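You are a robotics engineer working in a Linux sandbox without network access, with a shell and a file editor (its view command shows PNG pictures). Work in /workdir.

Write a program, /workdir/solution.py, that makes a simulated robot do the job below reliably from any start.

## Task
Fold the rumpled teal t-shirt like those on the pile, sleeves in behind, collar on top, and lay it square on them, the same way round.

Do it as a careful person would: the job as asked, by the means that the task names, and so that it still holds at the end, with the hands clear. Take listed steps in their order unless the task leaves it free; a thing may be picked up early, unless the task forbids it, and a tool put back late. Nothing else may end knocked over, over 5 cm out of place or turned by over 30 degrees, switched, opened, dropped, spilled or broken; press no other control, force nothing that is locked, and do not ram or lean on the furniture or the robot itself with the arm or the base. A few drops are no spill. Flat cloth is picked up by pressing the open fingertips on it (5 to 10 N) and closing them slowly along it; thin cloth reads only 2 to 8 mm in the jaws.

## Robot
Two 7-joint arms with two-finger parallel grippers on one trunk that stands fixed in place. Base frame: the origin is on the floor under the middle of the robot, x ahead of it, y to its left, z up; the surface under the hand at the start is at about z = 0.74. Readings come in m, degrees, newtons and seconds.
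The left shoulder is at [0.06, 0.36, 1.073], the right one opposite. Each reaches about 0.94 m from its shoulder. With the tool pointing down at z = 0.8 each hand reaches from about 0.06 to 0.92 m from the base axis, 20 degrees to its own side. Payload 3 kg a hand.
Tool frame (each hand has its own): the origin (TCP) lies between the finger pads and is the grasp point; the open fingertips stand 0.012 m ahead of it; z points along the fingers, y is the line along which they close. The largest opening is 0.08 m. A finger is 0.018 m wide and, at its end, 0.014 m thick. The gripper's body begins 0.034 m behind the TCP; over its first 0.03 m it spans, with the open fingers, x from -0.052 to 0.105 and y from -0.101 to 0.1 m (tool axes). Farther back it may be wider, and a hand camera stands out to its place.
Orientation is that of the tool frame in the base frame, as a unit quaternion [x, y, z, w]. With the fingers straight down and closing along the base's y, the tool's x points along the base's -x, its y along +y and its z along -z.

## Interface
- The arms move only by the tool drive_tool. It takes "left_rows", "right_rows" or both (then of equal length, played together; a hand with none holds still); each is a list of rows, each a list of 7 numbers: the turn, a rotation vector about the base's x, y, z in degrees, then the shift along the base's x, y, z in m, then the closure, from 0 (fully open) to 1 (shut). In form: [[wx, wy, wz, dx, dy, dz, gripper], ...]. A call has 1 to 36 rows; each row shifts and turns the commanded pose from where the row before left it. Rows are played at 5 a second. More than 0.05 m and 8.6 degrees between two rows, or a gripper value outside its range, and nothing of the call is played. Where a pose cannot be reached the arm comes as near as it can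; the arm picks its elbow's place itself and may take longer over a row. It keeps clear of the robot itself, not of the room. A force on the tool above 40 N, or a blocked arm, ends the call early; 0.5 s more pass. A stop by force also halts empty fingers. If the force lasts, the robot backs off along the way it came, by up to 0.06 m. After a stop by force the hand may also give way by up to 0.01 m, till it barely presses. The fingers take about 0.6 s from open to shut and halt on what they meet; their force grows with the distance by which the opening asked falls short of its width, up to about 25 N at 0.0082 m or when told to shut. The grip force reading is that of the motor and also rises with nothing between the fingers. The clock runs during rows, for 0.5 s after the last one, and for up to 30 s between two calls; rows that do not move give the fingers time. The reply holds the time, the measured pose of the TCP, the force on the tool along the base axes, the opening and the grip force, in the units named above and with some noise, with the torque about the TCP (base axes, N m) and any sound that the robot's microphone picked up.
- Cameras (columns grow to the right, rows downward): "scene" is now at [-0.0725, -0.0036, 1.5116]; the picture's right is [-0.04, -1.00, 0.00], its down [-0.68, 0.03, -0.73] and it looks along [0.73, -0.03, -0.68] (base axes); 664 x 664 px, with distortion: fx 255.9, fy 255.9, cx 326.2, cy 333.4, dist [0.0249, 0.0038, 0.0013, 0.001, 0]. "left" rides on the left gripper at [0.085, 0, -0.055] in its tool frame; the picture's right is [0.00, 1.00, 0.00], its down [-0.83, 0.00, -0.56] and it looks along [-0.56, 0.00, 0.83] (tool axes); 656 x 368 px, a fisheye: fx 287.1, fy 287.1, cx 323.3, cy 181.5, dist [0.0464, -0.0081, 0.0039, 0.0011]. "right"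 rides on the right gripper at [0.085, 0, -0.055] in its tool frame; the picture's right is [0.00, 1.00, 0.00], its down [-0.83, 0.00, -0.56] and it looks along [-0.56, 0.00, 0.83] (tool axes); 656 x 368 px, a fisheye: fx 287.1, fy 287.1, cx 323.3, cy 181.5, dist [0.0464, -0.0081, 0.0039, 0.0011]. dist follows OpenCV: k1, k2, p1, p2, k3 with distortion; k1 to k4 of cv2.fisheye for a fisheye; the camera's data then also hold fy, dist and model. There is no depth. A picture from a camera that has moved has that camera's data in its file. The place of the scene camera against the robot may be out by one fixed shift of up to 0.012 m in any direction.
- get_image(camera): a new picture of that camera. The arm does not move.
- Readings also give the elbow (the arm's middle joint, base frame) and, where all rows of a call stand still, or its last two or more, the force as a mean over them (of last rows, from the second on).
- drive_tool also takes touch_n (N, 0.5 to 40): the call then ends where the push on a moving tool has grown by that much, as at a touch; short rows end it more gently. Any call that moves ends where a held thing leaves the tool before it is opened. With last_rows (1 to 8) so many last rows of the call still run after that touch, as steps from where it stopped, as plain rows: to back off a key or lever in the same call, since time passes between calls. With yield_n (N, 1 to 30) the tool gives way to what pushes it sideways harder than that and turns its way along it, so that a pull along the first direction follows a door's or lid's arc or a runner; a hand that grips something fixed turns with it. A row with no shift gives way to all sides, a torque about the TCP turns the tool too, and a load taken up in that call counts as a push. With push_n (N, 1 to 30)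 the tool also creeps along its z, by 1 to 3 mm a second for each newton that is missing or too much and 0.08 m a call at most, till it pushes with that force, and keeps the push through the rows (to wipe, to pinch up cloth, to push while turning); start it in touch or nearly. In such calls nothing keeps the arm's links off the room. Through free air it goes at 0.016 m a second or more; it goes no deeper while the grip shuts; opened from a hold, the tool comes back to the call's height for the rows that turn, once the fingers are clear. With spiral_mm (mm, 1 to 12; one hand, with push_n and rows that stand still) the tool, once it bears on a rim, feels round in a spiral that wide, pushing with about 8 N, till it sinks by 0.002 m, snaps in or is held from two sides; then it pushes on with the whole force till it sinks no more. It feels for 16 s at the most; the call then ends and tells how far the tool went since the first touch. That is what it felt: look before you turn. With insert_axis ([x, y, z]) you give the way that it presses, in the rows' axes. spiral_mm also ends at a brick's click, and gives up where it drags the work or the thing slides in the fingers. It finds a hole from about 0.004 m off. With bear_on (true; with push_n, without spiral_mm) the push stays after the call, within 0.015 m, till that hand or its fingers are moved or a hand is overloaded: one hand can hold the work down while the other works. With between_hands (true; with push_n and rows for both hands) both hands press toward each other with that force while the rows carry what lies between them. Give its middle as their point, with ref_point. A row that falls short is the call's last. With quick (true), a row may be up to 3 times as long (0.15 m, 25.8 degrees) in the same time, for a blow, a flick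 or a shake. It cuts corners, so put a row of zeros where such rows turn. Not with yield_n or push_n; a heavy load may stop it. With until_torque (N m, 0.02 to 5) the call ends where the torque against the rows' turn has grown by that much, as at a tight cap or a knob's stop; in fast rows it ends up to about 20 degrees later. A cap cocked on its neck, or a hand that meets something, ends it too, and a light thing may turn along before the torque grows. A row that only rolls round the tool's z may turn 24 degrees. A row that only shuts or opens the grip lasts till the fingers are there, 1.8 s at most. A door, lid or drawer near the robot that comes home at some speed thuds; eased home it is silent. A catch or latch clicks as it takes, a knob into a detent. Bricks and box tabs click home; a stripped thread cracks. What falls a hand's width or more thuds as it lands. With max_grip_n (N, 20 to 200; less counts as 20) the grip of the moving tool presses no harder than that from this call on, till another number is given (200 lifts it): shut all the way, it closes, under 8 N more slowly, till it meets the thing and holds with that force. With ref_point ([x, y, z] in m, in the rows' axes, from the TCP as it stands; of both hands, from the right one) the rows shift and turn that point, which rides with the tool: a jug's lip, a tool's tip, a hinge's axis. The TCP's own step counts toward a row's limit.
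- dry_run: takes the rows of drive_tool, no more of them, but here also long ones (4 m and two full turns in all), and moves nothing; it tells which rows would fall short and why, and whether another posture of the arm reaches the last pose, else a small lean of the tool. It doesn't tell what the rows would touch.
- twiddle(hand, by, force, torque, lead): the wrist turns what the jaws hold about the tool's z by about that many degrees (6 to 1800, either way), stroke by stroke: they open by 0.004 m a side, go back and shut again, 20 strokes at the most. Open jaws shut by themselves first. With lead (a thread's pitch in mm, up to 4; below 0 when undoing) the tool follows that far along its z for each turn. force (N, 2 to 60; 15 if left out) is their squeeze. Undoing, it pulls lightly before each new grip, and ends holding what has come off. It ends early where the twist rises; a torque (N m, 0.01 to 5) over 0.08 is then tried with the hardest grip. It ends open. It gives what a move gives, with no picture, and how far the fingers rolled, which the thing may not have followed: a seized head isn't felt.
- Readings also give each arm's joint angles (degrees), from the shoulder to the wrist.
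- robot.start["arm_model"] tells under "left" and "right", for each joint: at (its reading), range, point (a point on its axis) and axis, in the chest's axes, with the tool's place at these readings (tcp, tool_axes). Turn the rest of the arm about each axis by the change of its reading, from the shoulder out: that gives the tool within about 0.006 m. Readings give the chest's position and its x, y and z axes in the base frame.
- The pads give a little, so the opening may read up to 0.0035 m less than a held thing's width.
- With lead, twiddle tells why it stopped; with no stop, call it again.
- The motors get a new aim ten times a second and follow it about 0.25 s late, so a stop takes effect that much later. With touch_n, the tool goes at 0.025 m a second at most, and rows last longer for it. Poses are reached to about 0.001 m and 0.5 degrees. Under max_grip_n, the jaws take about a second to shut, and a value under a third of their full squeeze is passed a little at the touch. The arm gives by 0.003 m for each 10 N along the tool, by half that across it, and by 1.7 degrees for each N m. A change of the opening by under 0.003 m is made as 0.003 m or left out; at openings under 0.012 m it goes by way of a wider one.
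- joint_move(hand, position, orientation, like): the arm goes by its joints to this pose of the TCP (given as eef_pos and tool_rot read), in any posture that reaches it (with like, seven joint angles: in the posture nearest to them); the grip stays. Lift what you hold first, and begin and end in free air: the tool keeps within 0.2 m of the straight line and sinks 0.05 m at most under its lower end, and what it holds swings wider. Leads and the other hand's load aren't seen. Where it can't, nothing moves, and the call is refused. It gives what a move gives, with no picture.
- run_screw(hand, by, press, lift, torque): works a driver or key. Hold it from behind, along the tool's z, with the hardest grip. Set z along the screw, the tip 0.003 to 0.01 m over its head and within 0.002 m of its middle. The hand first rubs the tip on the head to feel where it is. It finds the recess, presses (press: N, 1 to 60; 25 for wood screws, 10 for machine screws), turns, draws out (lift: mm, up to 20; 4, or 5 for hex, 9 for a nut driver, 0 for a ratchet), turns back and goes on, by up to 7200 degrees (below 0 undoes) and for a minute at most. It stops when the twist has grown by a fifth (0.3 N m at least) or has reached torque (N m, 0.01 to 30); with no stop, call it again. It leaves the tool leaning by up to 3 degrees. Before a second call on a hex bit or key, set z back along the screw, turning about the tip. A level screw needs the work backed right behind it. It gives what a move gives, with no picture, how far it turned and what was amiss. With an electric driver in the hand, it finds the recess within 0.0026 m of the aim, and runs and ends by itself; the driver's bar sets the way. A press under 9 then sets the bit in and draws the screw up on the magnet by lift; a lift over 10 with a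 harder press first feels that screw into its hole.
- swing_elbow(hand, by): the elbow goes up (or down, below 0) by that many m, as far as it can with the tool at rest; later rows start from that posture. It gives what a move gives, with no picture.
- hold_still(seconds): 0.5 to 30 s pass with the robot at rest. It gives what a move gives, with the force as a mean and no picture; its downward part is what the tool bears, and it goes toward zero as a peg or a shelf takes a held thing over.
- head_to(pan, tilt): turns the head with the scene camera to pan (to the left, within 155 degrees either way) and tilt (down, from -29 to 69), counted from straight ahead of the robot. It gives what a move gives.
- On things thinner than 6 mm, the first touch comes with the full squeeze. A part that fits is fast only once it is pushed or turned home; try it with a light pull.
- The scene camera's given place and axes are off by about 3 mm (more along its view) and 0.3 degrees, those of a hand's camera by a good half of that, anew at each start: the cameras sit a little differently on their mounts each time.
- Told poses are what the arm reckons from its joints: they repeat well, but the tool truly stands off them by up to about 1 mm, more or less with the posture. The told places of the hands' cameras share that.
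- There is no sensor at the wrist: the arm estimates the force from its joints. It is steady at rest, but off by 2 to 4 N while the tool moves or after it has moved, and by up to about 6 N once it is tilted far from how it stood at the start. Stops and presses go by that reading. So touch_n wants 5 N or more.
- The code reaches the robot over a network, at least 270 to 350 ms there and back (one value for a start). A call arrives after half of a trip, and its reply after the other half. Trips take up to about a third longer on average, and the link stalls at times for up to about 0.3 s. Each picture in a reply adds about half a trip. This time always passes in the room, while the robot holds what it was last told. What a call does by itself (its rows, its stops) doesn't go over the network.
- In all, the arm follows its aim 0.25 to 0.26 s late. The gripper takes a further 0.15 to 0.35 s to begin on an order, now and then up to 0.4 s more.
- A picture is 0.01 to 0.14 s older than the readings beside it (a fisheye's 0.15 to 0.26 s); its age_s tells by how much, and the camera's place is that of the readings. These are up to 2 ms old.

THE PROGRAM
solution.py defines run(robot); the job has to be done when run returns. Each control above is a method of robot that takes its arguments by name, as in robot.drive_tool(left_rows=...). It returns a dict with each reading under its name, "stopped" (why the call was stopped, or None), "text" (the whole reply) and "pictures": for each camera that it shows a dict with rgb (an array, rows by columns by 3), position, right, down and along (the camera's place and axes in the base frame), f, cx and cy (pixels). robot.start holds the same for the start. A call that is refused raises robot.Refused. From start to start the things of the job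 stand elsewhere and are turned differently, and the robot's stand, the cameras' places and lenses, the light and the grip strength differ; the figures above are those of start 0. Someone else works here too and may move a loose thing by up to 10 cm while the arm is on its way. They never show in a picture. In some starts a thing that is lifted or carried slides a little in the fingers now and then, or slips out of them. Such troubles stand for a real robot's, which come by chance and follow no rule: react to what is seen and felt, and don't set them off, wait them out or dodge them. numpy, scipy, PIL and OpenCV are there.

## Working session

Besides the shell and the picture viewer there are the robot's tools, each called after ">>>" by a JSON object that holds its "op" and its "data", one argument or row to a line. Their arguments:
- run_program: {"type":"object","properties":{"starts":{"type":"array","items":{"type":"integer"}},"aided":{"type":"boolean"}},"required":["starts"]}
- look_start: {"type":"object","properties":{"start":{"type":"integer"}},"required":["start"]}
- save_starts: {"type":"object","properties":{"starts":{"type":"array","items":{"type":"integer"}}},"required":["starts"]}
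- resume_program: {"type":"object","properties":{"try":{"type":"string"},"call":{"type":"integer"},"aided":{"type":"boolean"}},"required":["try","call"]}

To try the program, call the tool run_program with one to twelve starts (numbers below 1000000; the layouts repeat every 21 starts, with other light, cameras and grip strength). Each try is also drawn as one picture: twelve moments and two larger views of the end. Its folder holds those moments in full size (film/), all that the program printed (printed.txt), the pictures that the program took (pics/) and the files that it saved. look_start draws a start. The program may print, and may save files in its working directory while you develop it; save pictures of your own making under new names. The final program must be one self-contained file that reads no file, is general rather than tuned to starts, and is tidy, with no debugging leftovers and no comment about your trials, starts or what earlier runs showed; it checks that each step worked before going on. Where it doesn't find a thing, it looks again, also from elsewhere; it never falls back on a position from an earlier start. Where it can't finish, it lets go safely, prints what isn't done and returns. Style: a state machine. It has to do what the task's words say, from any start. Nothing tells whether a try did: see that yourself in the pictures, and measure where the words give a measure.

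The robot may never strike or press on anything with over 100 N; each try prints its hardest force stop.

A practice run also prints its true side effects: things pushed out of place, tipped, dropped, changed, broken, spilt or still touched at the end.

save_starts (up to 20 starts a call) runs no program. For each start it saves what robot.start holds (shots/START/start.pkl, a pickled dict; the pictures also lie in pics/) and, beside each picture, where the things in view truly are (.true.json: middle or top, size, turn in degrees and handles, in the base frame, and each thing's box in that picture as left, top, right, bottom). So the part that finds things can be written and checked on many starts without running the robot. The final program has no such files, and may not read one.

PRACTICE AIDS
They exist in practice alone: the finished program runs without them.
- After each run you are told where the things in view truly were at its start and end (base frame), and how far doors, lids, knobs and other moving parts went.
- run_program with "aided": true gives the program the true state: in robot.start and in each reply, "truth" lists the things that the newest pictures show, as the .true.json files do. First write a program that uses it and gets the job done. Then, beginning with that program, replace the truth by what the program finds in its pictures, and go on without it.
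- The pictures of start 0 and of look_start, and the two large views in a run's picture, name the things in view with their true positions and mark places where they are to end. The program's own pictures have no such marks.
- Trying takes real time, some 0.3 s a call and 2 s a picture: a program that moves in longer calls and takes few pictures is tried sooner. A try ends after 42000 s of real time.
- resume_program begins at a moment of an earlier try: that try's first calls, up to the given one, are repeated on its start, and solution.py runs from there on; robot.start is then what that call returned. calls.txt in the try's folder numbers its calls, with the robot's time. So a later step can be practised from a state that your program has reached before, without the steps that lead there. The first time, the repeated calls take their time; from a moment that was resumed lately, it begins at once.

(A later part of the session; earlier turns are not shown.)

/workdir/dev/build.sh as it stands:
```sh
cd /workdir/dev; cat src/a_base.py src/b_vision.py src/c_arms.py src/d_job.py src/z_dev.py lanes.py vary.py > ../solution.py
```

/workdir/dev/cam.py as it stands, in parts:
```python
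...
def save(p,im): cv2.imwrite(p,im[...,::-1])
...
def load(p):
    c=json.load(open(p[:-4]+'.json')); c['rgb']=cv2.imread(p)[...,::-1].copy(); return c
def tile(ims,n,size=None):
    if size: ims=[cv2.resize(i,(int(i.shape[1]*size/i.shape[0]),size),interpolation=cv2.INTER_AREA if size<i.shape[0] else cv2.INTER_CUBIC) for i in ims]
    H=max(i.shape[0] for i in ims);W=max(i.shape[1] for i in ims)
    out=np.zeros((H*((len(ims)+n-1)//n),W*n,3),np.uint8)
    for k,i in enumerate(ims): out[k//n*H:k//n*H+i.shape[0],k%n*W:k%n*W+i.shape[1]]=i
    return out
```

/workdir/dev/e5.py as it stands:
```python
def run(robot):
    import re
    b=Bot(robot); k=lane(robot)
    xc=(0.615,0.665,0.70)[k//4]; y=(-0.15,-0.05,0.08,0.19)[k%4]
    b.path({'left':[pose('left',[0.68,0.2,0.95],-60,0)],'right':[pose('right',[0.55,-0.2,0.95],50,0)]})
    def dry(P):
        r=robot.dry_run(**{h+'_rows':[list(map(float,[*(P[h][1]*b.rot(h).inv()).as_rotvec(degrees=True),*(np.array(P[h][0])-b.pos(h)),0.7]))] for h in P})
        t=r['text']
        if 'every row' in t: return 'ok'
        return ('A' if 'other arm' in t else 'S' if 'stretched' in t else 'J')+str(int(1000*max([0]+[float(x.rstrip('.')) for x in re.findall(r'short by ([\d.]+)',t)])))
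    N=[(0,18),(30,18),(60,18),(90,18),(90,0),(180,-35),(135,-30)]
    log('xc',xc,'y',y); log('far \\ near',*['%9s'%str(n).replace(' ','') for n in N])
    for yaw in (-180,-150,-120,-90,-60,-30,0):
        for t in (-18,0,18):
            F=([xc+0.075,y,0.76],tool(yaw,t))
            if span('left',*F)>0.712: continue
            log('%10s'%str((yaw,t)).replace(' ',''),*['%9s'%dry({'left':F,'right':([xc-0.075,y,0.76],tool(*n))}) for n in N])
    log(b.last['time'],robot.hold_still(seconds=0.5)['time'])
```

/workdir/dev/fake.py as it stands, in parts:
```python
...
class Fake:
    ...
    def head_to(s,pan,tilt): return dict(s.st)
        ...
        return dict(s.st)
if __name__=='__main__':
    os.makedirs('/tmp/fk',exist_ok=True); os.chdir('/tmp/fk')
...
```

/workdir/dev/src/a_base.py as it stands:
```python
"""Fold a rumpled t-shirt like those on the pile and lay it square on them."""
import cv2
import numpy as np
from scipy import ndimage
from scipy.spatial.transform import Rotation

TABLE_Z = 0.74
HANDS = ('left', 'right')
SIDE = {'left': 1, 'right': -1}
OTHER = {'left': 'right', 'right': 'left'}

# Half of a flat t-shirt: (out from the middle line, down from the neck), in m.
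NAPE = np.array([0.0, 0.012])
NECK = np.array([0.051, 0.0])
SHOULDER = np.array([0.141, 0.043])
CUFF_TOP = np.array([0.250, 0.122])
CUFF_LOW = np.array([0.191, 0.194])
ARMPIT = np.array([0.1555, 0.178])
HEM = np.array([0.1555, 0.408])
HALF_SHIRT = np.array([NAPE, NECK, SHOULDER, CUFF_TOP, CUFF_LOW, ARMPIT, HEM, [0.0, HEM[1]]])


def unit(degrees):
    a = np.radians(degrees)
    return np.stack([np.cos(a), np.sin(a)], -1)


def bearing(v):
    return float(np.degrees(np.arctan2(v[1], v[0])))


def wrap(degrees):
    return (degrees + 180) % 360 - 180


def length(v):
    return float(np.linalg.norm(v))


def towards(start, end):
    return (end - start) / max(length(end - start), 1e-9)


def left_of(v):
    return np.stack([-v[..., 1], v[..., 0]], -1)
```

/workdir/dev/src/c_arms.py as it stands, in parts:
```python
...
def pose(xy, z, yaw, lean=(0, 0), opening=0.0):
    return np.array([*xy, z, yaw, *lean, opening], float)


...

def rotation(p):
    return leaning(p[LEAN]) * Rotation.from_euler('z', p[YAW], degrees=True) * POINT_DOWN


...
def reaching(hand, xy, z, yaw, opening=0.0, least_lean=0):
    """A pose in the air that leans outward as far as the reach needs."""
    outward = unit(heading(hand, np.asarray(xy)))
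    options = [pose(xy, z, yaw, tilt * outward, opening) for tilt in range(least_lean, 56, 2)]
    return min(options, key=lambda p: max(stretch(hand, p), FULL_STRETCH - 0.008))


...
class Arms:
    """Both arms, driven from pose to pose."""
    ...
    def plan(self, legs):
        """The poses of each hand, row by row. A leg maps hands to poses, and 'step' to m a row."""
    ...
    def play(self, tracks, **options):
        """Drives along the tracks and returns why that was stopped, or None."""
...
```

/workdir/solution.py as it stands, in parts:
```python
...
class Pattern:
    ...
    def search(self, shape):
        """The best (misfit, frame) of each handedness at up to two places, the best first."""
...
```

View /workdir/dev/o.png

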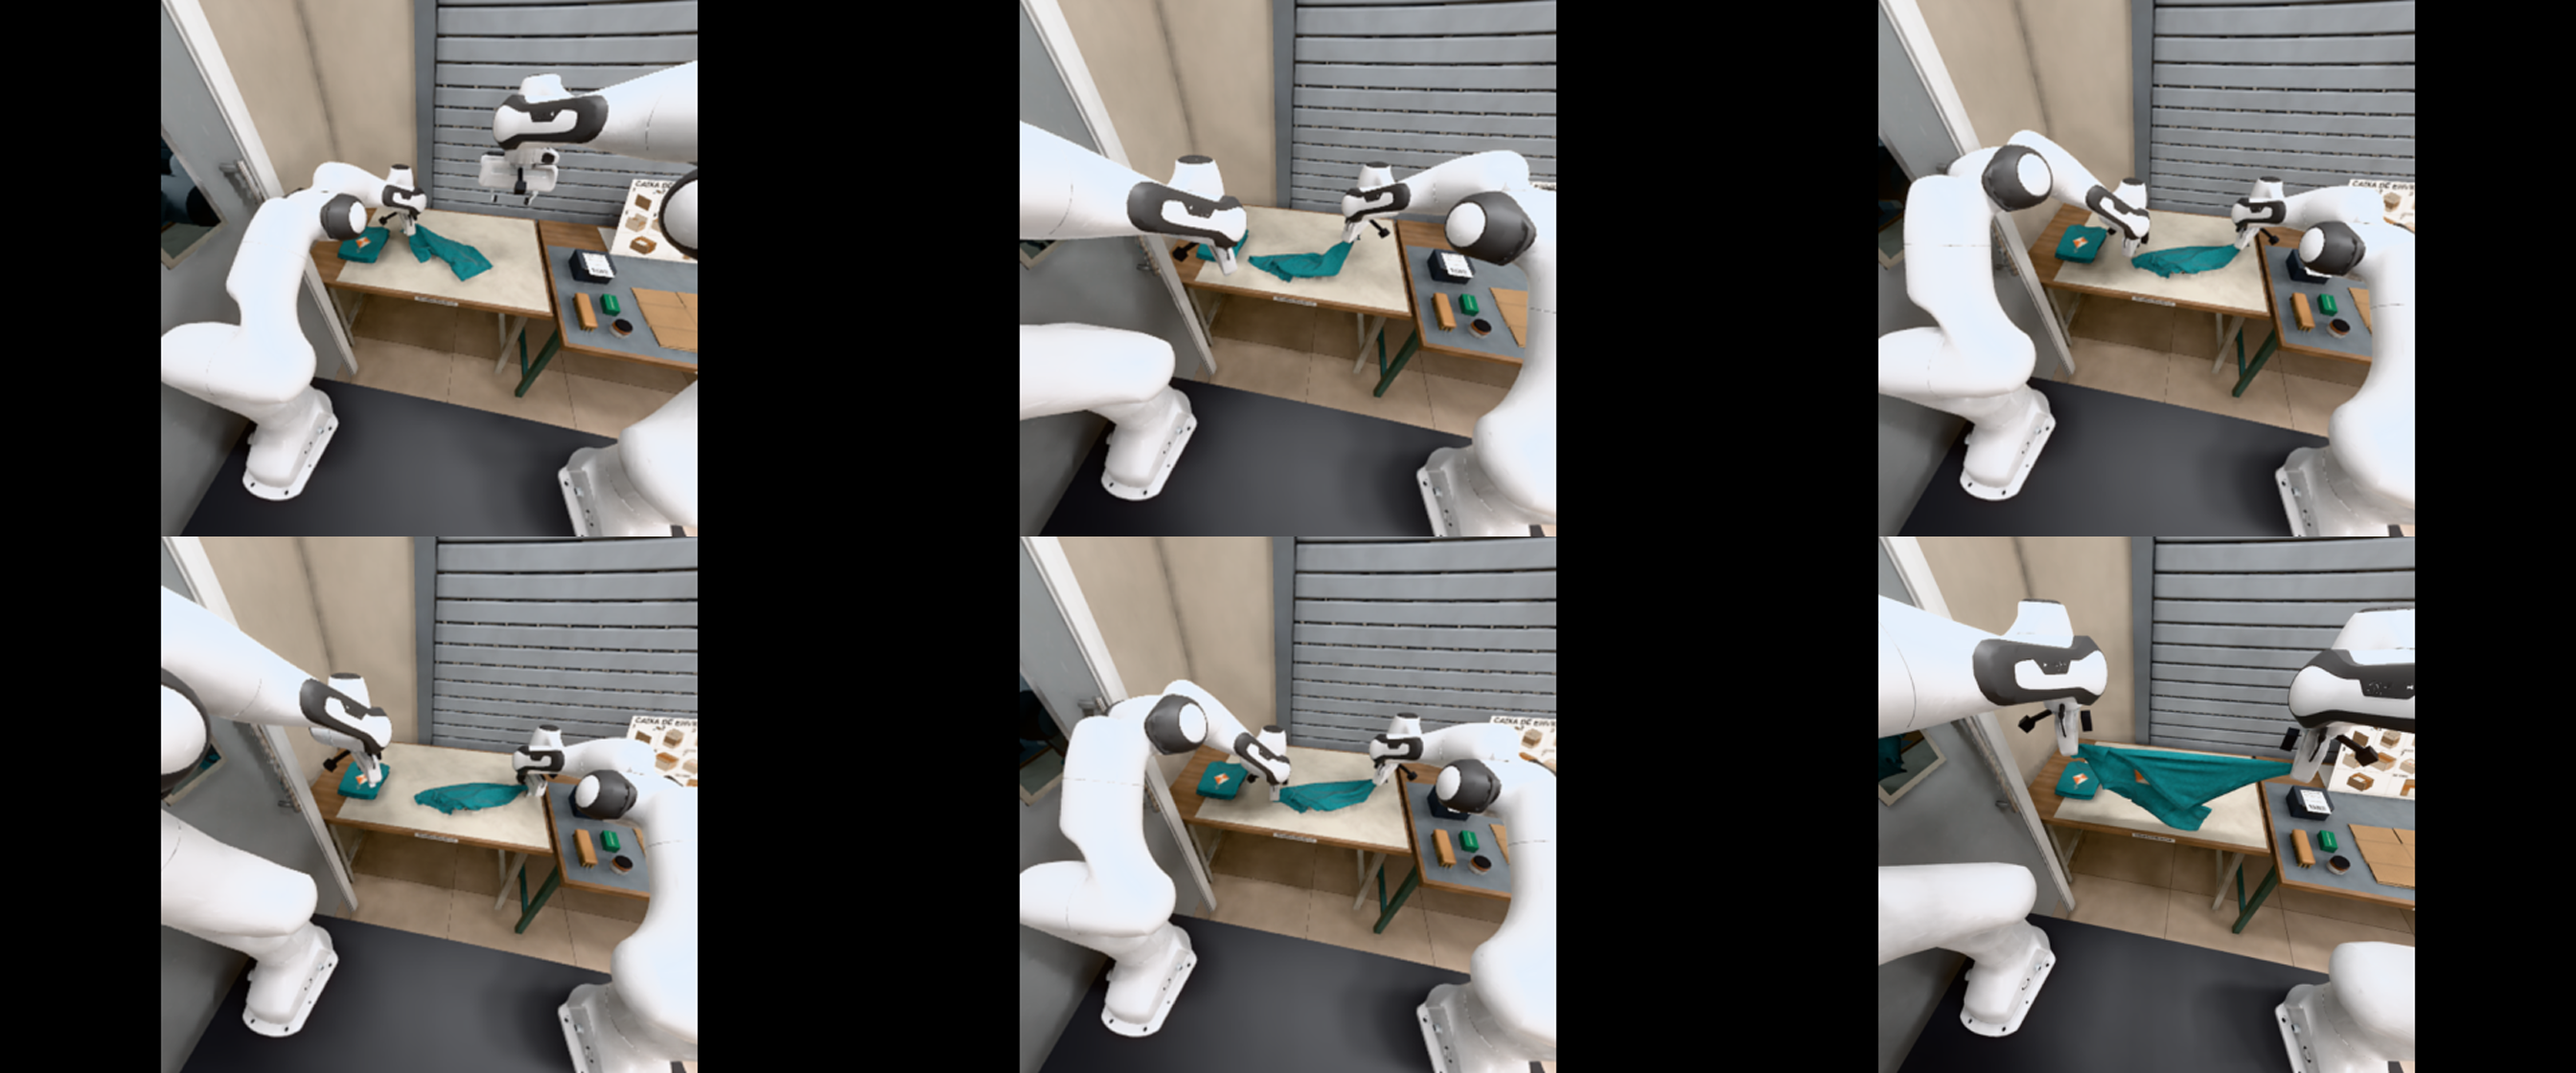

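```bash
cd /workdir/dev; cat > ik.py <<'E'
import json,pickle,numpy as np
from scipy.spatial.transform import Rotation as Rot
M=pickle.load(open('/workdir/shots/0/start.pkl','rb'))['arm_model']
CH=np.array([0,0,1.0729])
def rod(a,t):
    K=np.array([[0,-a[2],a[1]],[a[2],0,-a[0]],[-a[1],a[0],0]]); return np.eye(3)+np.sin(t)*K+(1-np.cos(t))*K@K
class Arm:
    def __init__(s,h):
        m=M[h]; s.h=h; s.at=np.radians(m['at']); s.P=np.array(m['point'])+CH; s.A=np.array(m['axis']); s.A/=np.linalg.norm(s.A,axis=1)[:,None]
        s.tcp=np.array(m['tcp'])+CH; s.T=Rot.from_matrix(np.array(m['tool_axes']).T).as_matrix(); s.rng=np.radians(m['range'])
    def fk(s,q):
        R=np.eye(3); t=np.zeros(3); P=[];A=[]
        for i in range(7):
            p=R@s.P[i]+t; a=R@s.A[i]; P.append(p);A.append(a); Q=rod(a,q[i]-s.at[i]); R=Q@R; t=Q@(t-p)+p
        return R@s.tcp+t,R@s.T,np.array(P),np.array(A)
    def step(s,q,p,R,W=np.ones(7),k=0,home=None,lam=1e-4,it=3):
        for j in range(it):
            x,T,P,A=s.fk(q); J=np.vstack([np.cross(A,x-P).T,A.T*0.3])
            E=R@T.T; e=np.r_[p-x,0.15*np.array([E[2,1]-E[1,2],E[0,2]-E[2,0],E[1,0]-E[0,1]])]
            Jp=W[:,None]*J.T@np.linalg.inv(J*W@J.T+lam*np.eye(6)); dq=Jp@e
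            if j==0 and np.any(k): dq+=(np.eye(7)-Jp@J)@(k*(home-q))
            q=np.clip(q+dq,s.rng[:,0],s.rng[:,1])
        return q
if __name__=='__main__':
    ns={}; exec(open('src/a_base.py').read()+open('src/c_arms.py').read(),ns)
    res=[]
    for k in (0,1,3,4,6,11):
        D=json.load(open(f'/workdir/runs/010_start{k}/kin.json'))
        for h in('left','right'):
            A=Arm(h)
            for a,b in zip(D,D[1:]):
                if b['tag']!='move': continue
                q=np.radians(a[h]['q']); pa,pb=np.array(a[h]['aim']),np.array(b[h]['aim']); n=max(2,int(np.linalg.norm(pa[:3]-pb[:3])/0.02),int(abs(pa[3]-pb[3])/4))
                for t in np.arange(1,n+1)/n:
                    p=pa+t*(pb-pa); q=A.step(q,p[:3],ns['rotation'](p).as_matrix())
                d=np.array(b[h]['q'])-np.degrees(q); res.append((k,h,a[h]['q'],b[h]['q'],d))
    np.set_printoptions(precision=1,suppress=True,linewidth=200)
    d=np.array([r[4] for r in res]); print(d.std(0), np.array([np.subtract(r[3],r[2]) for r in res]).std(0))
    for r in sorted(res,key=lambda r:-abs(r[4][2]))[:14]: print(r[0],r[1],np.array(r[2]),np.array(r[3]),r[4])
E
python3 ik.py
```

```text
[0.4 0.2 0.4 0.2 0.2 0.2 0.2] [ 2.4  9.6  2.2 13.1  2.   5.6 18.3]
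6 left [ -9.   12.1  32.2 108.   -7.3  62.1  70.6] [-12.4  18.4  35.9 103.6 -11.7  61.9  56.2] [-2.8  0.5  3.1  0.  -0.8  0.2  0.5]
11 left [ 18.3  -7.5  -1.8 119.2  -0.4  68.2 -33.2] [ 17.8  18.   -6.2  93.6   2.   60.7 -61.6] [ 2.5  0.1 -2.9 -0.1  1.1  0.2 -0.6]
3 right [ 15.4  19.7  -1.   89.6   0.4  66.6 -35.8] [ 17.6  31.1  -3.5  71.1   2.2  72.4 -36.1] [ 1.8 -0.1 -2.7  0.4  1.8 -0.3 -1.1]
1 right [ 10.6  29.3   0.8  94.5  -0.4  56.1 -78.4] [ 16.3  26.1  -6.6  96.7   3.7  57.5 -47.9] [ 1.6  0.1 -2.  -0.2  1.3  0.3 -0.6]
1 right [ 30.5  -1.5 -19.3 120.6  -0.6  60.7  49.5] [ 34.8 -19.  -19.  134.8  -7.   63.1  36.1] [ 2.  -0.5 -1.9  0.4 -1.  -0.4  0.6]
11 left [ 12.3  42.2  -3.   60.8   2.2  63.2 -80.4] [ 24.2   8.   -4.7 136.2   1.1  35.5 -31.3] [-1.9 -0.4  1.9  0.5 -0.5 -0.5  0.4]
1 right [ 41.1   0.6 -29.4 131.9   0.4  47.6 -21.8] [ 37.7  18.5 -28.6 120.7  13.   43.5 -49.2] [ 1.5 -0.  -1.7  0.3  1.  -0.1 -0.9]
1 right [ 36.4 -31.8 -16.4 142.7  -9.5  68.2  25.9] [ 41.1   0.6 -29.4 131.9   0.4  47.6 -21.8] [-1.7 -0.2  1.6  0.2 -0.1 -0.1  0.1]
1 right [ 48.5  28.1 -34.5 102.5  19.2  55.4   6. ] [ 58.1   8.8 -37.5 118.6   6.7  54.6  17. ] [-1.5 -0.2  1.5  0.1 -0.2 -0.1  0.1]
1 right [ 58.1   8.8 -37.5 118.6   6.7  54.6  17. ] [ 60.7  -6.  -34.7 127.   -4.   58.   28.2] [-1.6  0.1  1.5  0.1  0.3 -0.1 -0.3]
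6 left [-11.3  36.4  36.9  86.7 -23.1  64.8  11.5] [-11.3  43.5  39.   78.9 -27.8  67.6  -3.7] [-1.   0.6  1.4 -0.2 -0.9  0.6  0.3]
11 right [ 19.8 -12.3  -0.6 145.5  -0.5  46.9  32.4] [ 12.  -30.5   1.4 153.8   1.2  56.6  72.8] [ 1.4  0.  -1.4  0.1 -0.5 -0.2  0.8]
11 left [ 17.3  43.3  -3.5  63.6   2.8  73.2 -36. ] [ 18.5   3.3  -3.1 133.3   0.   43.3 -34.5] [-1.2 -0.2  1.2  0.2 -0.4 -0.1  0.4]
11 left [ 18.6 -12.   -1.7 141.7  -0.7  50.4 -72.3] [ 17.3  43.3  -3.5  63.6   2.8  73.2 -36. ] [-0.8 -0.4  1.1  0.4 -0.5 -0.1  0.2]
```

```bash
cd /workdir/dev; cat > replay.py <<'E'
"""replays a run's recorded pictures through its program, with the min-norm arm model"""
import sys,pickle,glob,os,re,numpy as np
from ik import *; from cam import load
np.set_printoptions(precision=2,suppress=True,linewidth=200)
run,k=sys.argv[1],int(sys.argv[2]); d=f'/workdir/runs/{run}_start{k}'; upto=int(sys.argv[3]); show=int(sys.argv[4]) if len(sys.argv)>4 else upto
LOGT=open(d+'/log.txt').read()
class Done(BaseException): pass
class F:
    class Refused(Exception): pass
    def __init__(s):
        s.start=pickle.load(open(f'/workdir/shots/{k}/start.pkl','rb')); s.st=dict(s.start); s.st['text']='time:'; s.n=0
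        s.A={h:Arm(h) for h in('left','right')}; s.q={h:np.radians(s.st[h+'_joint angles']) for h in s.A}
    def get_image(s,camera):
        s.n+=1; return {'pictures':{camera:load(glob.glob(f'{d}/p{s.n:03d}_*.png')[0])}}
    def drive_tool(s,**kw):
        s.n+=1; L=re.search(r'   c%d t=.*'%s.n,LOGT).group(0)
        P={h:np.array(eval(re.search(h[0]+r'(\[.*?\]) F',L).group(1))) for h in s.A}; W=dict(zip(s.A,re.findall(r' w([\d.]+)',L)))
        m=re.search(r'stopped in row (\d+)',L); n=len(kw.get('left_rows') or kw['right_rows']); n=int(m.group(1)) if m else n
        for h in s.A:
            p=np.array(s.st[h+'_eef_pos']); R=Rot.from_quat(s.st[h+'_tool_rot'])
            for i,r in enumerate(kw.get(h+'_rows',[])[:n]):
                for _ in range(2):
                    p=p+np.array(r[3:6])/2; R=Rot.from_rotvec(np.array(r[:3])/2,degrees=True)*R; s.q[h]=s.A[h].step(s.q[h],p,R.as_matrix())
                if s.n>=show and s.n==upto and i>n-4: print('     row',i+1,h,p,np.degrees(s.q[h]).round(),s.A[h].fk(s.q[h])[2][3])
            if 'TOUCH' in L or m: p=P[h]
            s.st[h+'_eef_pos']=p; s.st[h+'_tool_rot']=R.as_quat(); s.st[h+'_grip_width']=float(W[h])/1000
        if s.n>=show: print(s.n,*[x for h in s.A for x in(s.st[h+'_eef_pos'],np.degrees(s.q[h]).round().astype(int),s.A[h].fk(s.q[h])[2][3])],L[L.rfind(' w')+6:][:60])
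        s.st['stopped']='changed by as much' if 'TOUCH' in L else 'blocked' if m else None; s.st['time']=float(re.search(r't=([\d.]+)',L).group(1))
        if s.n>=upto: raise Done
        return dict(s.st)
os.chdir('/tmp/fk'); ns={}; exec(open(d+'/solution.py').read(),ns)
try: ns['run'](F())
except Done: pass
E
python3 replay.py 009 8 14 1; echo; python3 replay.py 009 9 22 19 | tail -8; python3 replay.py 009 2 21 19 | tail -8; echo; python3 replay.py 009 6 36 34; echo;  python3 replay.py 009 10 58 57
```

```text
1 [0.64 0.08 1.1 ] [17 21 10 84  0 82 26] [0.24 0.29 1.34] [ 0.5  -0.35  1.02] [  7 -15  -6 143  -2  52 -47] [ 0.06 -0.37  1.4 ]   
3 [0.67 0.08 0.79] [ 12  45  14  97 -16  40 -35] [0.33 0.28 1.24] [ 0.5  -0.35  1.02] [  7 -15  -6 143  -2  52 -47] [ 0.06 -0.37  1.4 ]   
4 [0.67 0.08 0.75] [ 13  50  13  95 -17  37 -34] [0.34 0.28 1.21] [ 0.5  -0.35  1.02] [  7 -15  -6 143  -2  52 -47] [ 0.06 -0.37  1.4 ]  TOUCH 
5 [0.67 0.08 0.75] [ 12  49  13  95 -17  37 -34] [0.34 0.28 1.22] [ 0.5  -0.35  1.02] [  7 -15  -6 143  -2  52 -47] [ 0.06 -0.37  1.4 ]   
6 [0.82 0.27 0.8 ] [  0  61  11  64 -12  56 -48] [0.38 0.35 1.15] [ 0.63 -0.11  1.1 ] [18 17  6 90  1 80 23] [ 0.22 -0.3   1.35]   
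8 [0.82 0.27 0.8 ] [  0  61  11  64 -12  56 -48] [0.38 0.35 1.15] [ 0.71 -0.11  0.78] [ 11  50  12  89 -14  42 -54] [ 0.35 -0.29  1.21]   
9 [0.82 0.27 0.8 ] [  0  61  11  64 -12  56 -48] [0.38 0.35 1.15] [ 0.71 -0.11  0.76] [ 11  54  12  88 -15  40 -54] [ 0.35 -0.29  1.19]  TOUCH 
10 [0.82 0.27 0.8 ] [  0  61  11  64 -12  56 -48] [0.38 0.35 1.15] [ 0.71 -0.11  0.75] [ 11  53  12  88 -15  41 -54] [ 0.35 -0.29  1.2 ]  
11 [0.4  0.28 1.  ] [ -2 -31  16 159  10  51 -45] [-0.03  0.33  1.38] [ 0.75 -0.12  0.87] [ 10  44  11  83  -9  52 -36] [ 0.33 -0.29  1.24]  
12 [0.63 0.12 1.1 ] [ 1 18 24 91 -4 80 26] [0.23 0.32 1.35] [ 0.82 -0.26  0.8 ] [  2  61   9  63  -9  56 -49] [ 0.38 -0.34  1.15]  
     row 12 left [0.68 0.18 0.83] [-11.  41.  29. 104. -27.  43. -64.] [0.32 0.37 1.27]
     row 13 left [0.68 0.18 0.8 ] [-10.  43.  27. 103. -29.  41. -64.] [0.33 0.37 1.25]
     row 14 left [0.68 0.18 0.78] [ -9.  46.  26. 102. -30.  39. -63.] [0.34 0.37 1.24]
14 [0.68 0.18 0.82] [ -9  46  26 102 -30  39 -63] [0.34 0.37 1.24] [ 0.82 -0.26  0.8 ] [  2  61   9  63  -9  56 -49] [ 0.38 -0.34  1.15] locked; the commanded pose is now the measured one 

21 [0.63 0.29 0.85] [-19  27  26 121 -19  36 -39] [0.27 0.39 1.32] [ 0.63 -0.25  0.85] [ -1  26  12 120  -9  35 -43] [ 0.27 -0.35  1.32]   
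     row 7 left [0.63 0.05 1.07] [ 5. 25. 28. 87. -8. 77. 26.] [0.26 0.3  1.33]
     row 8 left [0.63 0.01 1.1 ] [10. 29. 28. 76. -8. 85. 37.] [0.27 0.29 1.31]
     row 9 left [0.63 0.01 1.1 ] [10. 29. 28. 76. -8. 85. 37.] [0.27 0.29 1.31]
     row 7 right [ 0.52 -0.33  0.98] [ -8.  -8.  12. 142.   2.  46. -49.] [ 0.1  -0.35  1.4 ]
     row 8 right [ 0.5  -0.34  1.  ] [ -8. -13.  11. 144.   3.  49. -50.] [ 0.07 -0.35  1.4 ]
     row 9 right [ 0.5  -0.34  1.  ] [ -8. -13.  11. 144.   3.  49. -50.] [ 0.07 -0.35  1.4 ]
22 [0.63 0.01 1.1 ] [10 29 28 76 -8 85 37] [0.27 0.29 1.31] [ 0.5  -0.34  1.  ] [ -8 -13  11 144   3  49 -50] [ 0.07 -0.35  1.4 ]   
19 [0.44 0.29 1.14] [-11 -32  17 138   9  73 -69] [-0.03  0.32  1.38] [ 0.44 -0.25  1.14] [  4 -29  10 137   5  72 -59] [-0.02 -0.35  1.39]  
     row 14 left [0.72 0.29 0.78] [ -7.  45.  15.  98. -16.  39. -44.] [0.34 0.37 1.24]
     row 15 left [0.76 0.29 0.78] [ -5.  51.  13.  87. -15.  42. -39.] [0.36 0.37 1.21]
     row 16 left [0.8  0.29 0.78] [ -3.  57.  12.  75. -13.  46. -35.] [0.37 0.36 1.18]
     row 14 right [ 0.72 -0.25  0.78] [  3.  45.   7.  97.  -8.  39. -46.] [ 0.34 -0.33  1.24]
     row 15 right [ 0.76 -0.25  0.78] [  5.  50.   5.  87.  -6.  41. -41.] [ 0.35 -0.33  1.21]
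     row 16 right [ 0.8  -0.25  0.78] [  6.  56.   4.  75.  -5.  44. -36.] [ 0.37 -0.32  1.18]
21 [0.72 0.28 0.79] [ -3  57  12  75 -13  46 -35] [0.37 0.36 1.18] [ 0.72 -0.25  0.79] [  6  56   4  75  -5  44 -36] [ 0.37 -0.32  1.18] locked; the commanded pose is now the measured one 

34 [0.68 0.11 1.1 ] [ -6  31  38  76 -15  86  31] [0.28 0.33 1.31] [ 0.55 -0.34  1.  ] [-23  -5  25 136   3  49 -50] [ 0.12 -0.35  1.39]   
     row 12 left [ 0.61 -0.1   0.83] [ 11.  54.  37.  84. -37.  55.  11.] [0.34 0.25 1.2 ]
     row 13 left [ 0.61 -0.1   0.8 ] [ 12.  57.  36.  83. -38.  53.  12.] [0.34 0.25 1.19]
     row 14 left [ 0.61 -0.1   0.78] [ 13.  59.  35.  82. -39.  51.  12.] [0.35 0.25 1.18]
     row 12 right [ 0.86 -0.22  0.83] [ 11.  62.   3.  59. -25.  51.  74.] [ 0.37 -0.3   1.15]
     row 13 right [ 0.86 -0.22  0.8 ] [ 11.  65.   3.  58. -25.  50.  75.] [ 0.38 -0.3   1.13]
     row 14 right [ 0.86 -0.22  0.78] [ 11.  69.   3.  56. -25.  49.  75.] [ 0.38 -0.29  1.11]
36 [ 0.61 -0.1   0.78] [ 13  59  35  82 -39  51  12] [0.35 0.25 1.18] [ 0.86 -0.22  0.78] [ 11  69   3  56 -25  49  75] [ 0.38 -0.29  1.11]   

57 [ 0.72 -0.1   0.76] [-132  -75  152   53   54   52  -76] [0.31 0.15 1.09] [ 0.6  -0.14  0.76] [ -3  40  19 126 -22   1 -18] [ 0.32 -0.35  1.26]  
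     row 7 left [0.73 0.04 0.9 ] [-131.  -47.  145.   84.   52.   56.  -91.] [0.28 0.18 1.24]
     row 8 left [0.73 0.07 0.92] [-132.  -44.  144.   87.   51.   58.  -93.] [0.28 0.19 1.25]
     row 9 left [0.73 0.1  0.9 ] [-134.  -44.  144.   89.   52.   56.  -96.] [0.28 0.2  1.25]
     row 7 right [0.61 0.   0.9 ] [  6.  29.  27. 116. -17.  20.  -7.] [ 0.27 -0.3   1.31]
     row 8 right [0.61 0.04 0.92] [  9.  29.  27. 112. -17.  24.  -5.] [ 0.27 -0.29  1.31]
     row 9 right [0.61 0.06 0.9 ] [ 13.  33.  25. 108. -19.  24.  -2.] [ 0.28 -0.27  1.3 ]
58 [0.73 0.05 0.92] [-134  -44  144   89   52   56  -96] [0.28 0.2  1.25] [0.61 0.02 0.91] [ 13  33  25 108 -19  24  -2] [ 0.28 -0.27  1.3 ] locked; the commanded pose is now the measured one 
```

```bash
cd /workdir/dev; python3 - <<'E'
import pickle,cv2
from cam import *
s=pickle.load(open('/workdir/shots/8/start.pkl','rb'))
a=s['pictures']['scene']['rgb'][:560,:420]
b=cv2.imread('/workdir/runs/009_start8/film/03_45s.png')[...,::-1]; print(b.shape)
c=cv2.imread('/workdir/runs/009_start8/film/07_99s.png')[...,::-1]
H,W=b.shape[:2]
save('o.png',tile([a,b[:int(H*.8),int(W*.18):int(W*.6)],c[:int(H*.8),int(W*.18):int(W*.6)]],3,800))
print(s['pictures']['scene']['position'])
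E
```

```text
(400, 640, 3)
[-0.0764  0.0167  1.5076]
```

View /workdir/dev/o.png

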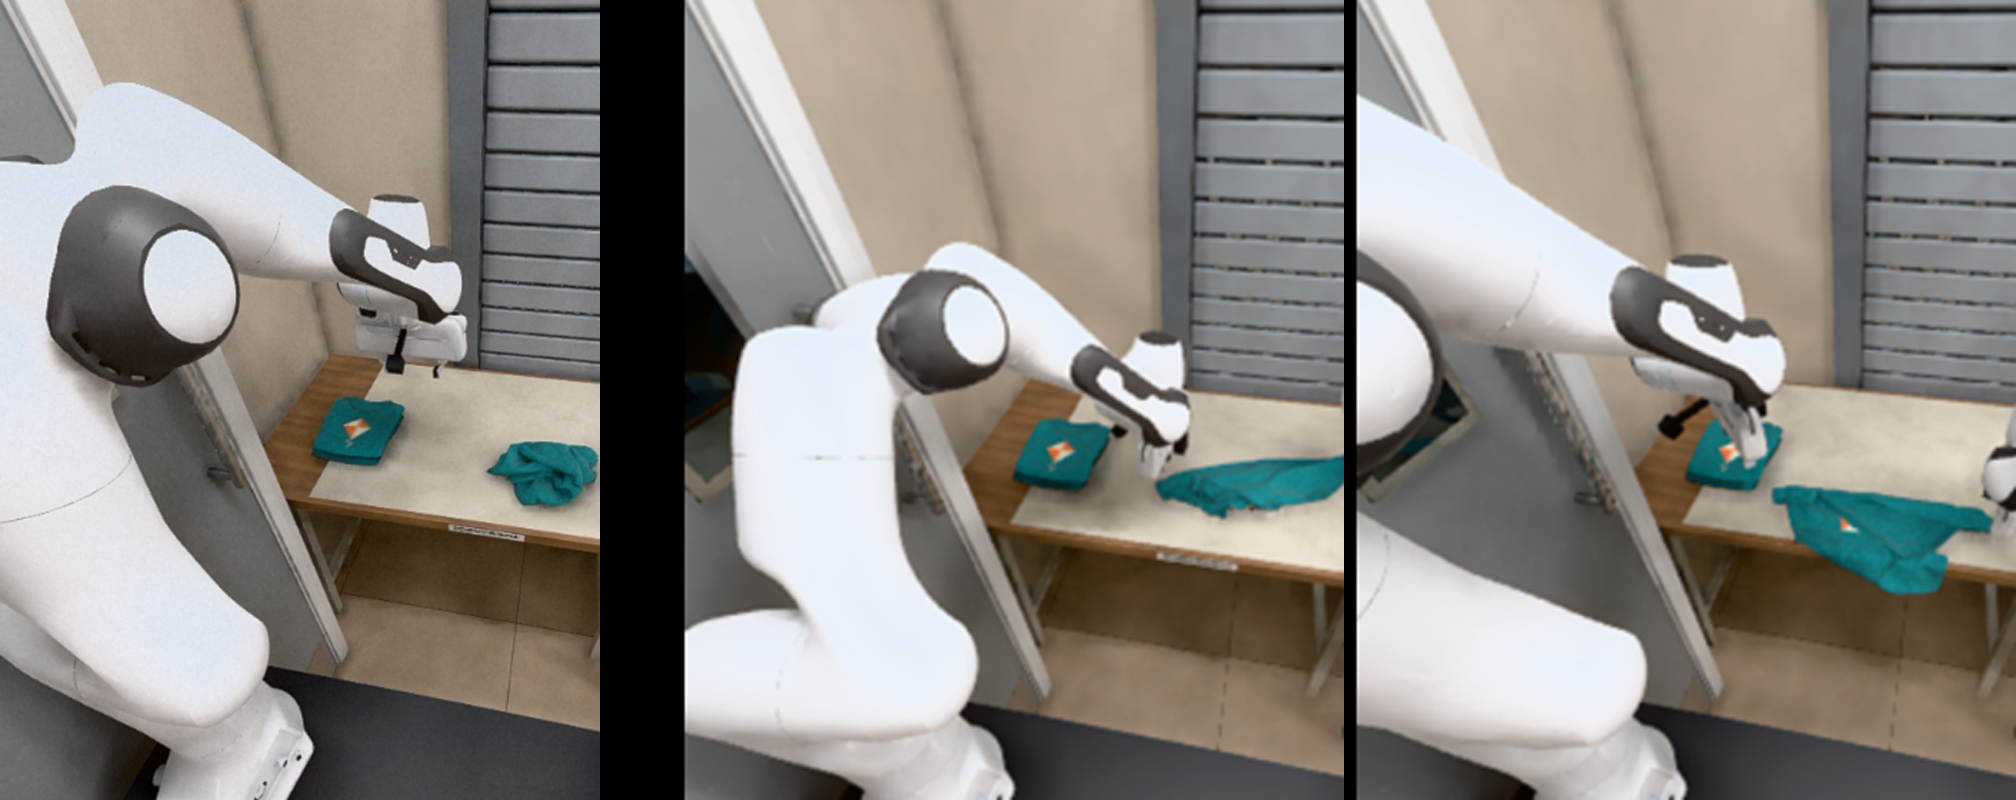

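```bash
cd /workdir/dev; grep -n "dry_run" -A8 e5.py | head -30; cat > e7.py <<'E'

import json, time
def run(robot):
    L = open('log.txt', 'w'); A = Arms(robot)
    def log(*a): print(*a, file=L, flush=True)
    def rec(tag):
        R = A.reading; log(tag, 't=%.1f' % R['time'], np.round(R['left_eef_pos'], 3), np.round(R['left_joint angles']), np.round(R['left_elbow'], 3), R['stopped'], R['text'].split('time:')[0][:200])
    def pic(c, nm):
        p = robot.get_image(camera=c)['pictures'][c]; cv2.imwrite(nm + '.png', np.ascontiguousarray(p['rgb'][..., ::-1]))
        json.dump({k: (v.tolist() if hasattr(v, 'tolist') else v) for k, v in p.items() if k != 'rgb'}, open(nm + '.json', 'w'))
    def posture(hand, p, q3):
        q = np.array(A.reading[hand + '_joint angles']); d = q[2] - q3
        like = q + d * np.array([1, 0, -1, 0, 0.4, 0, 0])
        try:
            A.reading = robot.joint_move(hand=hand, position=list(map(float, p[:3])), orientation=list(map(float, rotation(p).as_quat())), like=list(map(float, like))); A.aim[hand] = p.copy()
        except robot.Refused as e: log('refused', e)
        rec('posture %d' % q3)
    log('wall', time.time()); rec('start')
    look = pose((0.66, 0.02), 1.1, 0, (-8, 0), 0.08)
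    A.play(A.plan([{'left': look, 'right': pose((0.5, -0.35), 1.02, 50, opening=0.08)}])); rec('look')
    posture('left', look, -25)
    posture('left', look, -50)
    A.reading = robot.head_to(pan=45, tilt=25); rec('head'); pic('scene', 'p1_scene')
    A.play(A.plan([{'left': pose((0.62, 0.1), 1.15, 110, 50 * unit(110), 0.08)}])); rec('sidelook'); pic('left', 'p2_left')
    A.play(A.plan([{'left': pose((0.5, 0.15), 1.25, 100, 70 * unit(100), 0.08)}])); rec('sidelook'); pic('left', 'p3_left')
    A.play(A.plan([{'left': look}])); rec('look')
    posture('left', pose((0.7, 0.2), 1.05, -40, opening=0.08), -30)
    for xy, z in (((0.8, 0.3), 1.05), ((0.87, 0.437), 1.05), ((0.76, 0.437), 0.93), ((0.65, 0.437), 0.83), ((0.65, 0.437), 0.95)):
        A.play(A.plan([{'left': reaching('left', xy, z, -90, 0.08), 'step': 0.03}])); rec('pile')
    pic('scene', 'p4_scene')
    log(robot.dry_run(left_rows=[[0, 0, 0, 0.5, 0, 0, 0]]))
    log(robot.dry_run(left_rows=[[0, 0, 0, 0.0, -0.1, 0, 0], [0, 0, 0, -0.1, -0.6, 0, 0]]))
    log(robot.dry_run(left_rows=[[0, 0, 0, 0.0, -0.1, 0, 0]]))
    log('wall', time.time())
E
cat src/a_base.py src/b_vision.py src/c_arms.py e7.py > ../solution.py
```

```text
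7:        r=robot.dry_run(**{h+'_rows':[list(map(float,[*(P[h][1]*b.rot(h).inv()).as_rotvec(degrees=True),*(np.array(P[h][0])-b.pos(h)),0.7]))] for h in P})
8-        t=r['text']
9-        if 'every row' in t: return 'ok'
10-        return ('A' if 'other arm' in t else 'S' if 'stretched' in t else 'J')+str(int(1000*max([0]+[float(x.rstrip('.')) for x in re.findall(r'short by ([\d.]+)',t)])))
11-    N=[(0,18),(30,18),(60,18),(90,18),(90,0),(180,-35),(135,-30)]
12-    log('xc',xc,'y',y); log('far \\ near',*['%9s'%str(n).replace(' ','') for n in N])
13-    for yaw in (-180,-150,-120,-90,-60,-30,0):
14-        for t in (-18,0,18):
15-            F=([xc+0.075,y,0.76],tool(yaw,t))
```

>>> {"op": "resume_program", "data": {
  "try": "009_start8",
  "call": 1,
  "aided": true
}}

```text
start 8: the program ran to its end; ended at 35 s after 20 calls; force stops 0; side effects: none; picture: runs/011_start8/film.png
truly, at the start (base frame, m): teal school t-shirt middle [0.687, -0.037, 0.766], its own corners (two of the hem, then the upper outer ends) [[0.703, -0.047, 0.741], [0.679, 0.016, 0.741], [0.663, 0.055, 0.745], [0.74, -0.12, 0.741]], the middle of its top edge [0.704, 0.076, 0.741], 24% lying open; suede brush middle [0.533, -0.425, 0.76], turned 0.0 degrees; folded school t-shirt middle [0.751, 0.437, 0.771], turned -89.0 degrees; folded school t-shirt middle [0.749, 0.44, 0.75], turned -91.0 degrees; bootlace box middle [0.583, -0.52, 0.755], turned -5.0 degrees; dubbin pot middle [0.483, -0.52, 0.762], turned -80.0 degrees; label feeder middle [0.744, -0.49, 0.777], turned -90.0 degrees
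truly, at the end (base frame, m): teal school t-shirt middle [0.687, -0.037, 0.766], its own corners (two of the hem, then the upper outer ends) [[0.703, -0.047, 0.741], [0.679, 0.016, 0.741], [0.663, 0.055, 0.745], [0.74, -0.12, 0.741]], the middle of its top edge [0.704, 0.076, 0.741], 24% lying open; folded school t-shirt middle [0.751, 0.437, 0.771], turned -89.0 degrees; folded school t-shirt middle [0.749, 0.44, 0.75], turned -91.0 degrees; suede brush middle [0.533, -0.425, 0.76], turned 0.0 degrees; dubbin pot middle [0.483, -0.52, 0.762], turned -80.0 degrees; bootlace box middle [0.583, -0.52, 0.755], turned -5.0 degrees; label feeder middle [0.744, -0.49, 0.777], turned -90.0 degrees; small brown carton left bottom flap middle [0.49, -0.695, 0.748], turned to 0.0 degrees (shut 90.0, open 0.0); small brown carton left wall middle [0.573, -0.695, 0.748], turned to 2.0 degrees (shut 90.0, open 0.0)
truly, parts that move: small brown carton left bottom flap turns from 90 (shut) to 0 (open) degrees: 0 at the start, 0 to 0 on the way, 0 at the end; small brown carton left wall turns from 90 (shut) to 0 (open) degrees: 2 at the start, 2 to 2 on the way, 2 at the end
```

>>> {"op": "resume_program", "data": {
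  "try": "009_start7",
  "call": 1,
  "aided": true
}}

```text
start 7: the program ran to its end; ended at 35 s after 20 calls; force stops 0; side effects: arcade door leaf is still touched; picture: runs/012_start7/film.png
truly, at the start (base frame, m): teal school t-shirt middle [0.712, -0.005, 0.766], its own corners (two of the hem, then the upper outer ends) [[0.73, -0.011, 0.741], [0.693, 0.045, 0.741], [0.669, 0.08, 0.745], [0.782, -0.075, 0.741]], the middle of its top edge [0.705, 0.11, 0.741], 24% lying open; suede brush middle [0.583, -0.425, 0.76], turned 0.0 degrees; folded school t-shirt middle [0.801, 0.437, 0.771], turned -89.0 degrees; dubbin pot middle [0.533, -0.52, 0.762], turned -80.0 degrees; bootlace box middle [0.633, -0.52, 0.755], turned -5.0 degrees; folded school t-shirt middle [0.799, 0.44, 0.75], turned -91.0 degrees; label feeder middle [0.794, -0.49, 0.777], turned -90.0 degrees
truly, at the end (base frame, m): teal school t-shirt middle [0.712, -0.005, 0.766], its own corners (two of the hem, then the upper outer ends) [[0.73, -0.011, 0.741], [0.693, 0.045, 0.741], [0.669, 0.08, 0.745], [0.782, -0.075, 0.741]], the middle of its top edge [0.705, 0.11, 0.741], 24% lying open; folded school t-shirt middle [0.801, 0.437, 0.771], turned -89.0 degrees; folded school t-shirt middle [0.799, 0.44, 0.75], turned -91.0 degrees; suede brush middle [0.583, -0.425, 0.76], turned 0.0 degrees; dubbin pot middle [0.533, -0.52, 0.762], turned -80.0 degrees; bootlace box middle [0.633, -0.52, 0.755], turned -5.0 degrees; label feeder middle [0.794, -0.49, 0.777], turned -90.0 degrees; small brown carton left bottom flap middle [0.54, -0.695, 0.748], turned to 0.0 degrees (shut 90.0, open 0.0)
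truly, parts that move: small brown carton left bottom flap turns from 90 (shut) to 0 (open) degrees: 0 at the start, 0 to 0 on the way, 0 at the end
```

```bash
cd /workdir/runs; cat 011_start8/log.txt | cut -c1-420; cut -c1-250 012_start7/log.txt | grep -v "^{"; cd ../dev; python3 - <<'E'
from cam import *
save('o.png',tile([load(f'/workdir/runs/011_start8/{n}.png')['rgb'] for n in('p1_scene','p4_scene','p2_left','p3_left')],2))
E
```

```text
wall 1798536617.7267165
start t=2.2 [0.64 0.08 1.1 ] [17. 21. 10. 84. -0. 82. 26.] [0.238 0.292 1.338] None 
look t=3.5 [0.66  0.021 1.1  ] [21. 32. 11. 68. -2. 87. 31.] [0.274 0.262 1.299] None 
posture -25 t=5.5 [0.66  0.019 1.101] [ 45.  34. -25.  68.  17.  89.  22.] [0.252 0.215 1.294] None 
posture -50 t=7.5 [0.66  0.02  1.099] [ 62.  43. -56.  66.  36.  94.  13.] [0.236 0.17  1.271] None 
head t=9.2 [0.66 0.02 1.1 ] [ 62.  43. -56.  66.  36.  95.  13.] [0.237 0.17  1.271] None 
sidelook t=13.6 [0.62 0.1  1.15] [ 61.  66. -81.  40.  19. 129. 108.] [0.272 0.141 1.19 ] None 
sidelook t=15.9 [0.499 0.15  1.25 ] [ 100.   68. -101.   88.   -5.  110.   85.] [0.09  0.064 1.209] None 
look t=20.3 [0.66 0.02 1.1 ] [ 63.  44. -58.  66.  38.  95.  12.] [0.236 0.168 1.269] None 
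posture -30 t=23.1 [0.7  0.2  1.05] [ 14.  21.  -0.  94.   0.  66. -26.] [0.243 0.314 1.34 ] None 
pile t=25.2 [0.8  0.3  1.05] [  2.  39.   5.  65.  -3.  77. -84.] [0.322 0.346 1.267] None 
pile t=27.6 [0.831 0.36  1.051] [  1.  40.  -2.  64.   0.  69. -90.] [0.327 0.357 1.261] stopped in row 5 (left hand): the arm was blocked (forearm on something outside); the commanded pose is now the measured one 
pile t=29.7 [0.76  0.437 0.93 ] [ -5.  36.  -2.  88.   1.  56. -97.] [0.31  0.384 1.282] None 
pile t=31.5 [0.649 0.437 0.831] [ -6.  29.  -1. 118.   1.  34. -98.] [0.283 0.386 1.311] None 
pile t=33.2 [0.649 0.437 0.95 ] [ -6.  16.  -1. 116.   0.  48. -98.] [0.225 0.38  1.354] None 
{'stopped': None, 'text': 'left hand would fall short: row 1 (row 1: the arm is stretched; short by 0.291 m and 0.0 degrees; no clear posture reaches the last pose from here)', 'left hand would fall short': 'row 1 (row 1: the arm is stretched; short by 0.291 m and 0.0 degrees; no clear posture reaches the last pose from here)', 'truth': [{'name': 'teal school t-shirt', 'centre': [0.687, -0.037, 0.766], 'corners': [[0
{'stopped': None, 'text': 'left hand would fall short: row 2 (row 2: the arm would meet the other arm; short by 0.012 m and 0.0 degrees; no clear posture reaches the last pose from here; it does with the tool turned by [-11.0, -11.0, 0.0] degrees about the base axes)', 'left hand would fall short': 'row 2 (row 2: the arm would meet the other arm; short by 0.012 m and 0.0 degrees; no clear posture reaches the last pos
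{'stopped': None, 'text': 'every row is in reach', 'every row is in reach': '', 'truth': [{'name': 'teal school t-shirt', 'centre': [0.687, -0.037, 0.766], 'corners': [[0.612, -0.105, 0.771], [0.77, -0.143, 0.747], [0.737, 0.065, 0.748], [0.582, 0.015, 0.745]], 'top_z': 0.813, 'own_corners': [[0.703, -0.047, 0.741], [0.679, 0.016, 0.741], [0.663, 0.055, 0.745], [0.74, -0.12, 0.741]], 'lies_open': 0.24, 'neck': [0.704
wall 1798536704.316262
wall 1798536786.192146
start t=2.9 [0.64  0.081 1.1  ] [17. 21. 10. 85.  0. 82. 26.] [0.237 0.292 1.339] None 
look t=4.2 [0.66 0.02 1.1 ] [21. 32. 11. 68. -1. 88. 31.] [0.275 0.26  1.298] None 
posture -25 t=6.4 [0.66  0.021 1.1  ] [ 46.  34. -26.  68.  17.  89.  21.] [0.251 0.216 1.295] None 
posture -50 t=8.3 [0.66 0.02 1.1 ] [ 63.  44. -57.  67.  37.  95.  12.] [0.236 0.169 1.271] None 
head t=10.2 [0.66 0.02 1.1 ] [ 63.  43. -57.  66.  37.  95.  12.] [0.236 0.169 1.271] None 
sidelook t=14.7 [0.619 0.099 1.15 ] [ 62.  66. -81.  40.  19. 129. 108.] [0.271 0.14  1.19 ] None 
sidelook t=16.8 [0.5   0.152 1.249] [ 100.   68. -102.   88.   -4.  110.   84.] [0.09  0.063 1.206] None 
look t=21.9 [0.66  0.018 1.1  ] [ 62.  44. -57.  66.  37.  95.  13.] [0.237 0.169 1.27 ] None 
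posture -30 t=24.7 [0.7  0.2  1.05] [  7.  21.   8.  94.  -3.  66. -24.] [0.245 0.325 1.34 ] None 
pile t=26.8 [0.799 0.3   1.05 ] [ -3.  39.  12.  65.  -7.  77. -82.] [0.323 0.357 1.267] None 
pile t=28.7 [0.87  0.437 1.05 ] [-11.  45.  10.  60.  -8.  60. -92.] [0.338 0.401 1.24 ] None 
pile t=30.7 [0.788 0.436 0.96 ] [-14.  37.  10.  83.  -7.  56. -92.] [0.311 0.407 1.277] stopped in row 6 (left hand): the arm was blocked; the commanded pose is now the measured one 
pile t=31.9 [0.775 0.433 0.947] [-14.  35.  10.  88.  -7.  54. -92.] [0.305 0.406 1.284] stopped in row 3 (left hand): the arm was blocked; the commanded pose is now the measured one 
pile t=33.0 [0.772 0.433 0.947] [-14.  35.  10.  88.  -7.  54. -92.] [0.303 0.406 1.286] stopped in row 2 (left hand): the arm was blocked; the commanded pose is now the measured one 
wall 1798536881.0361724
```

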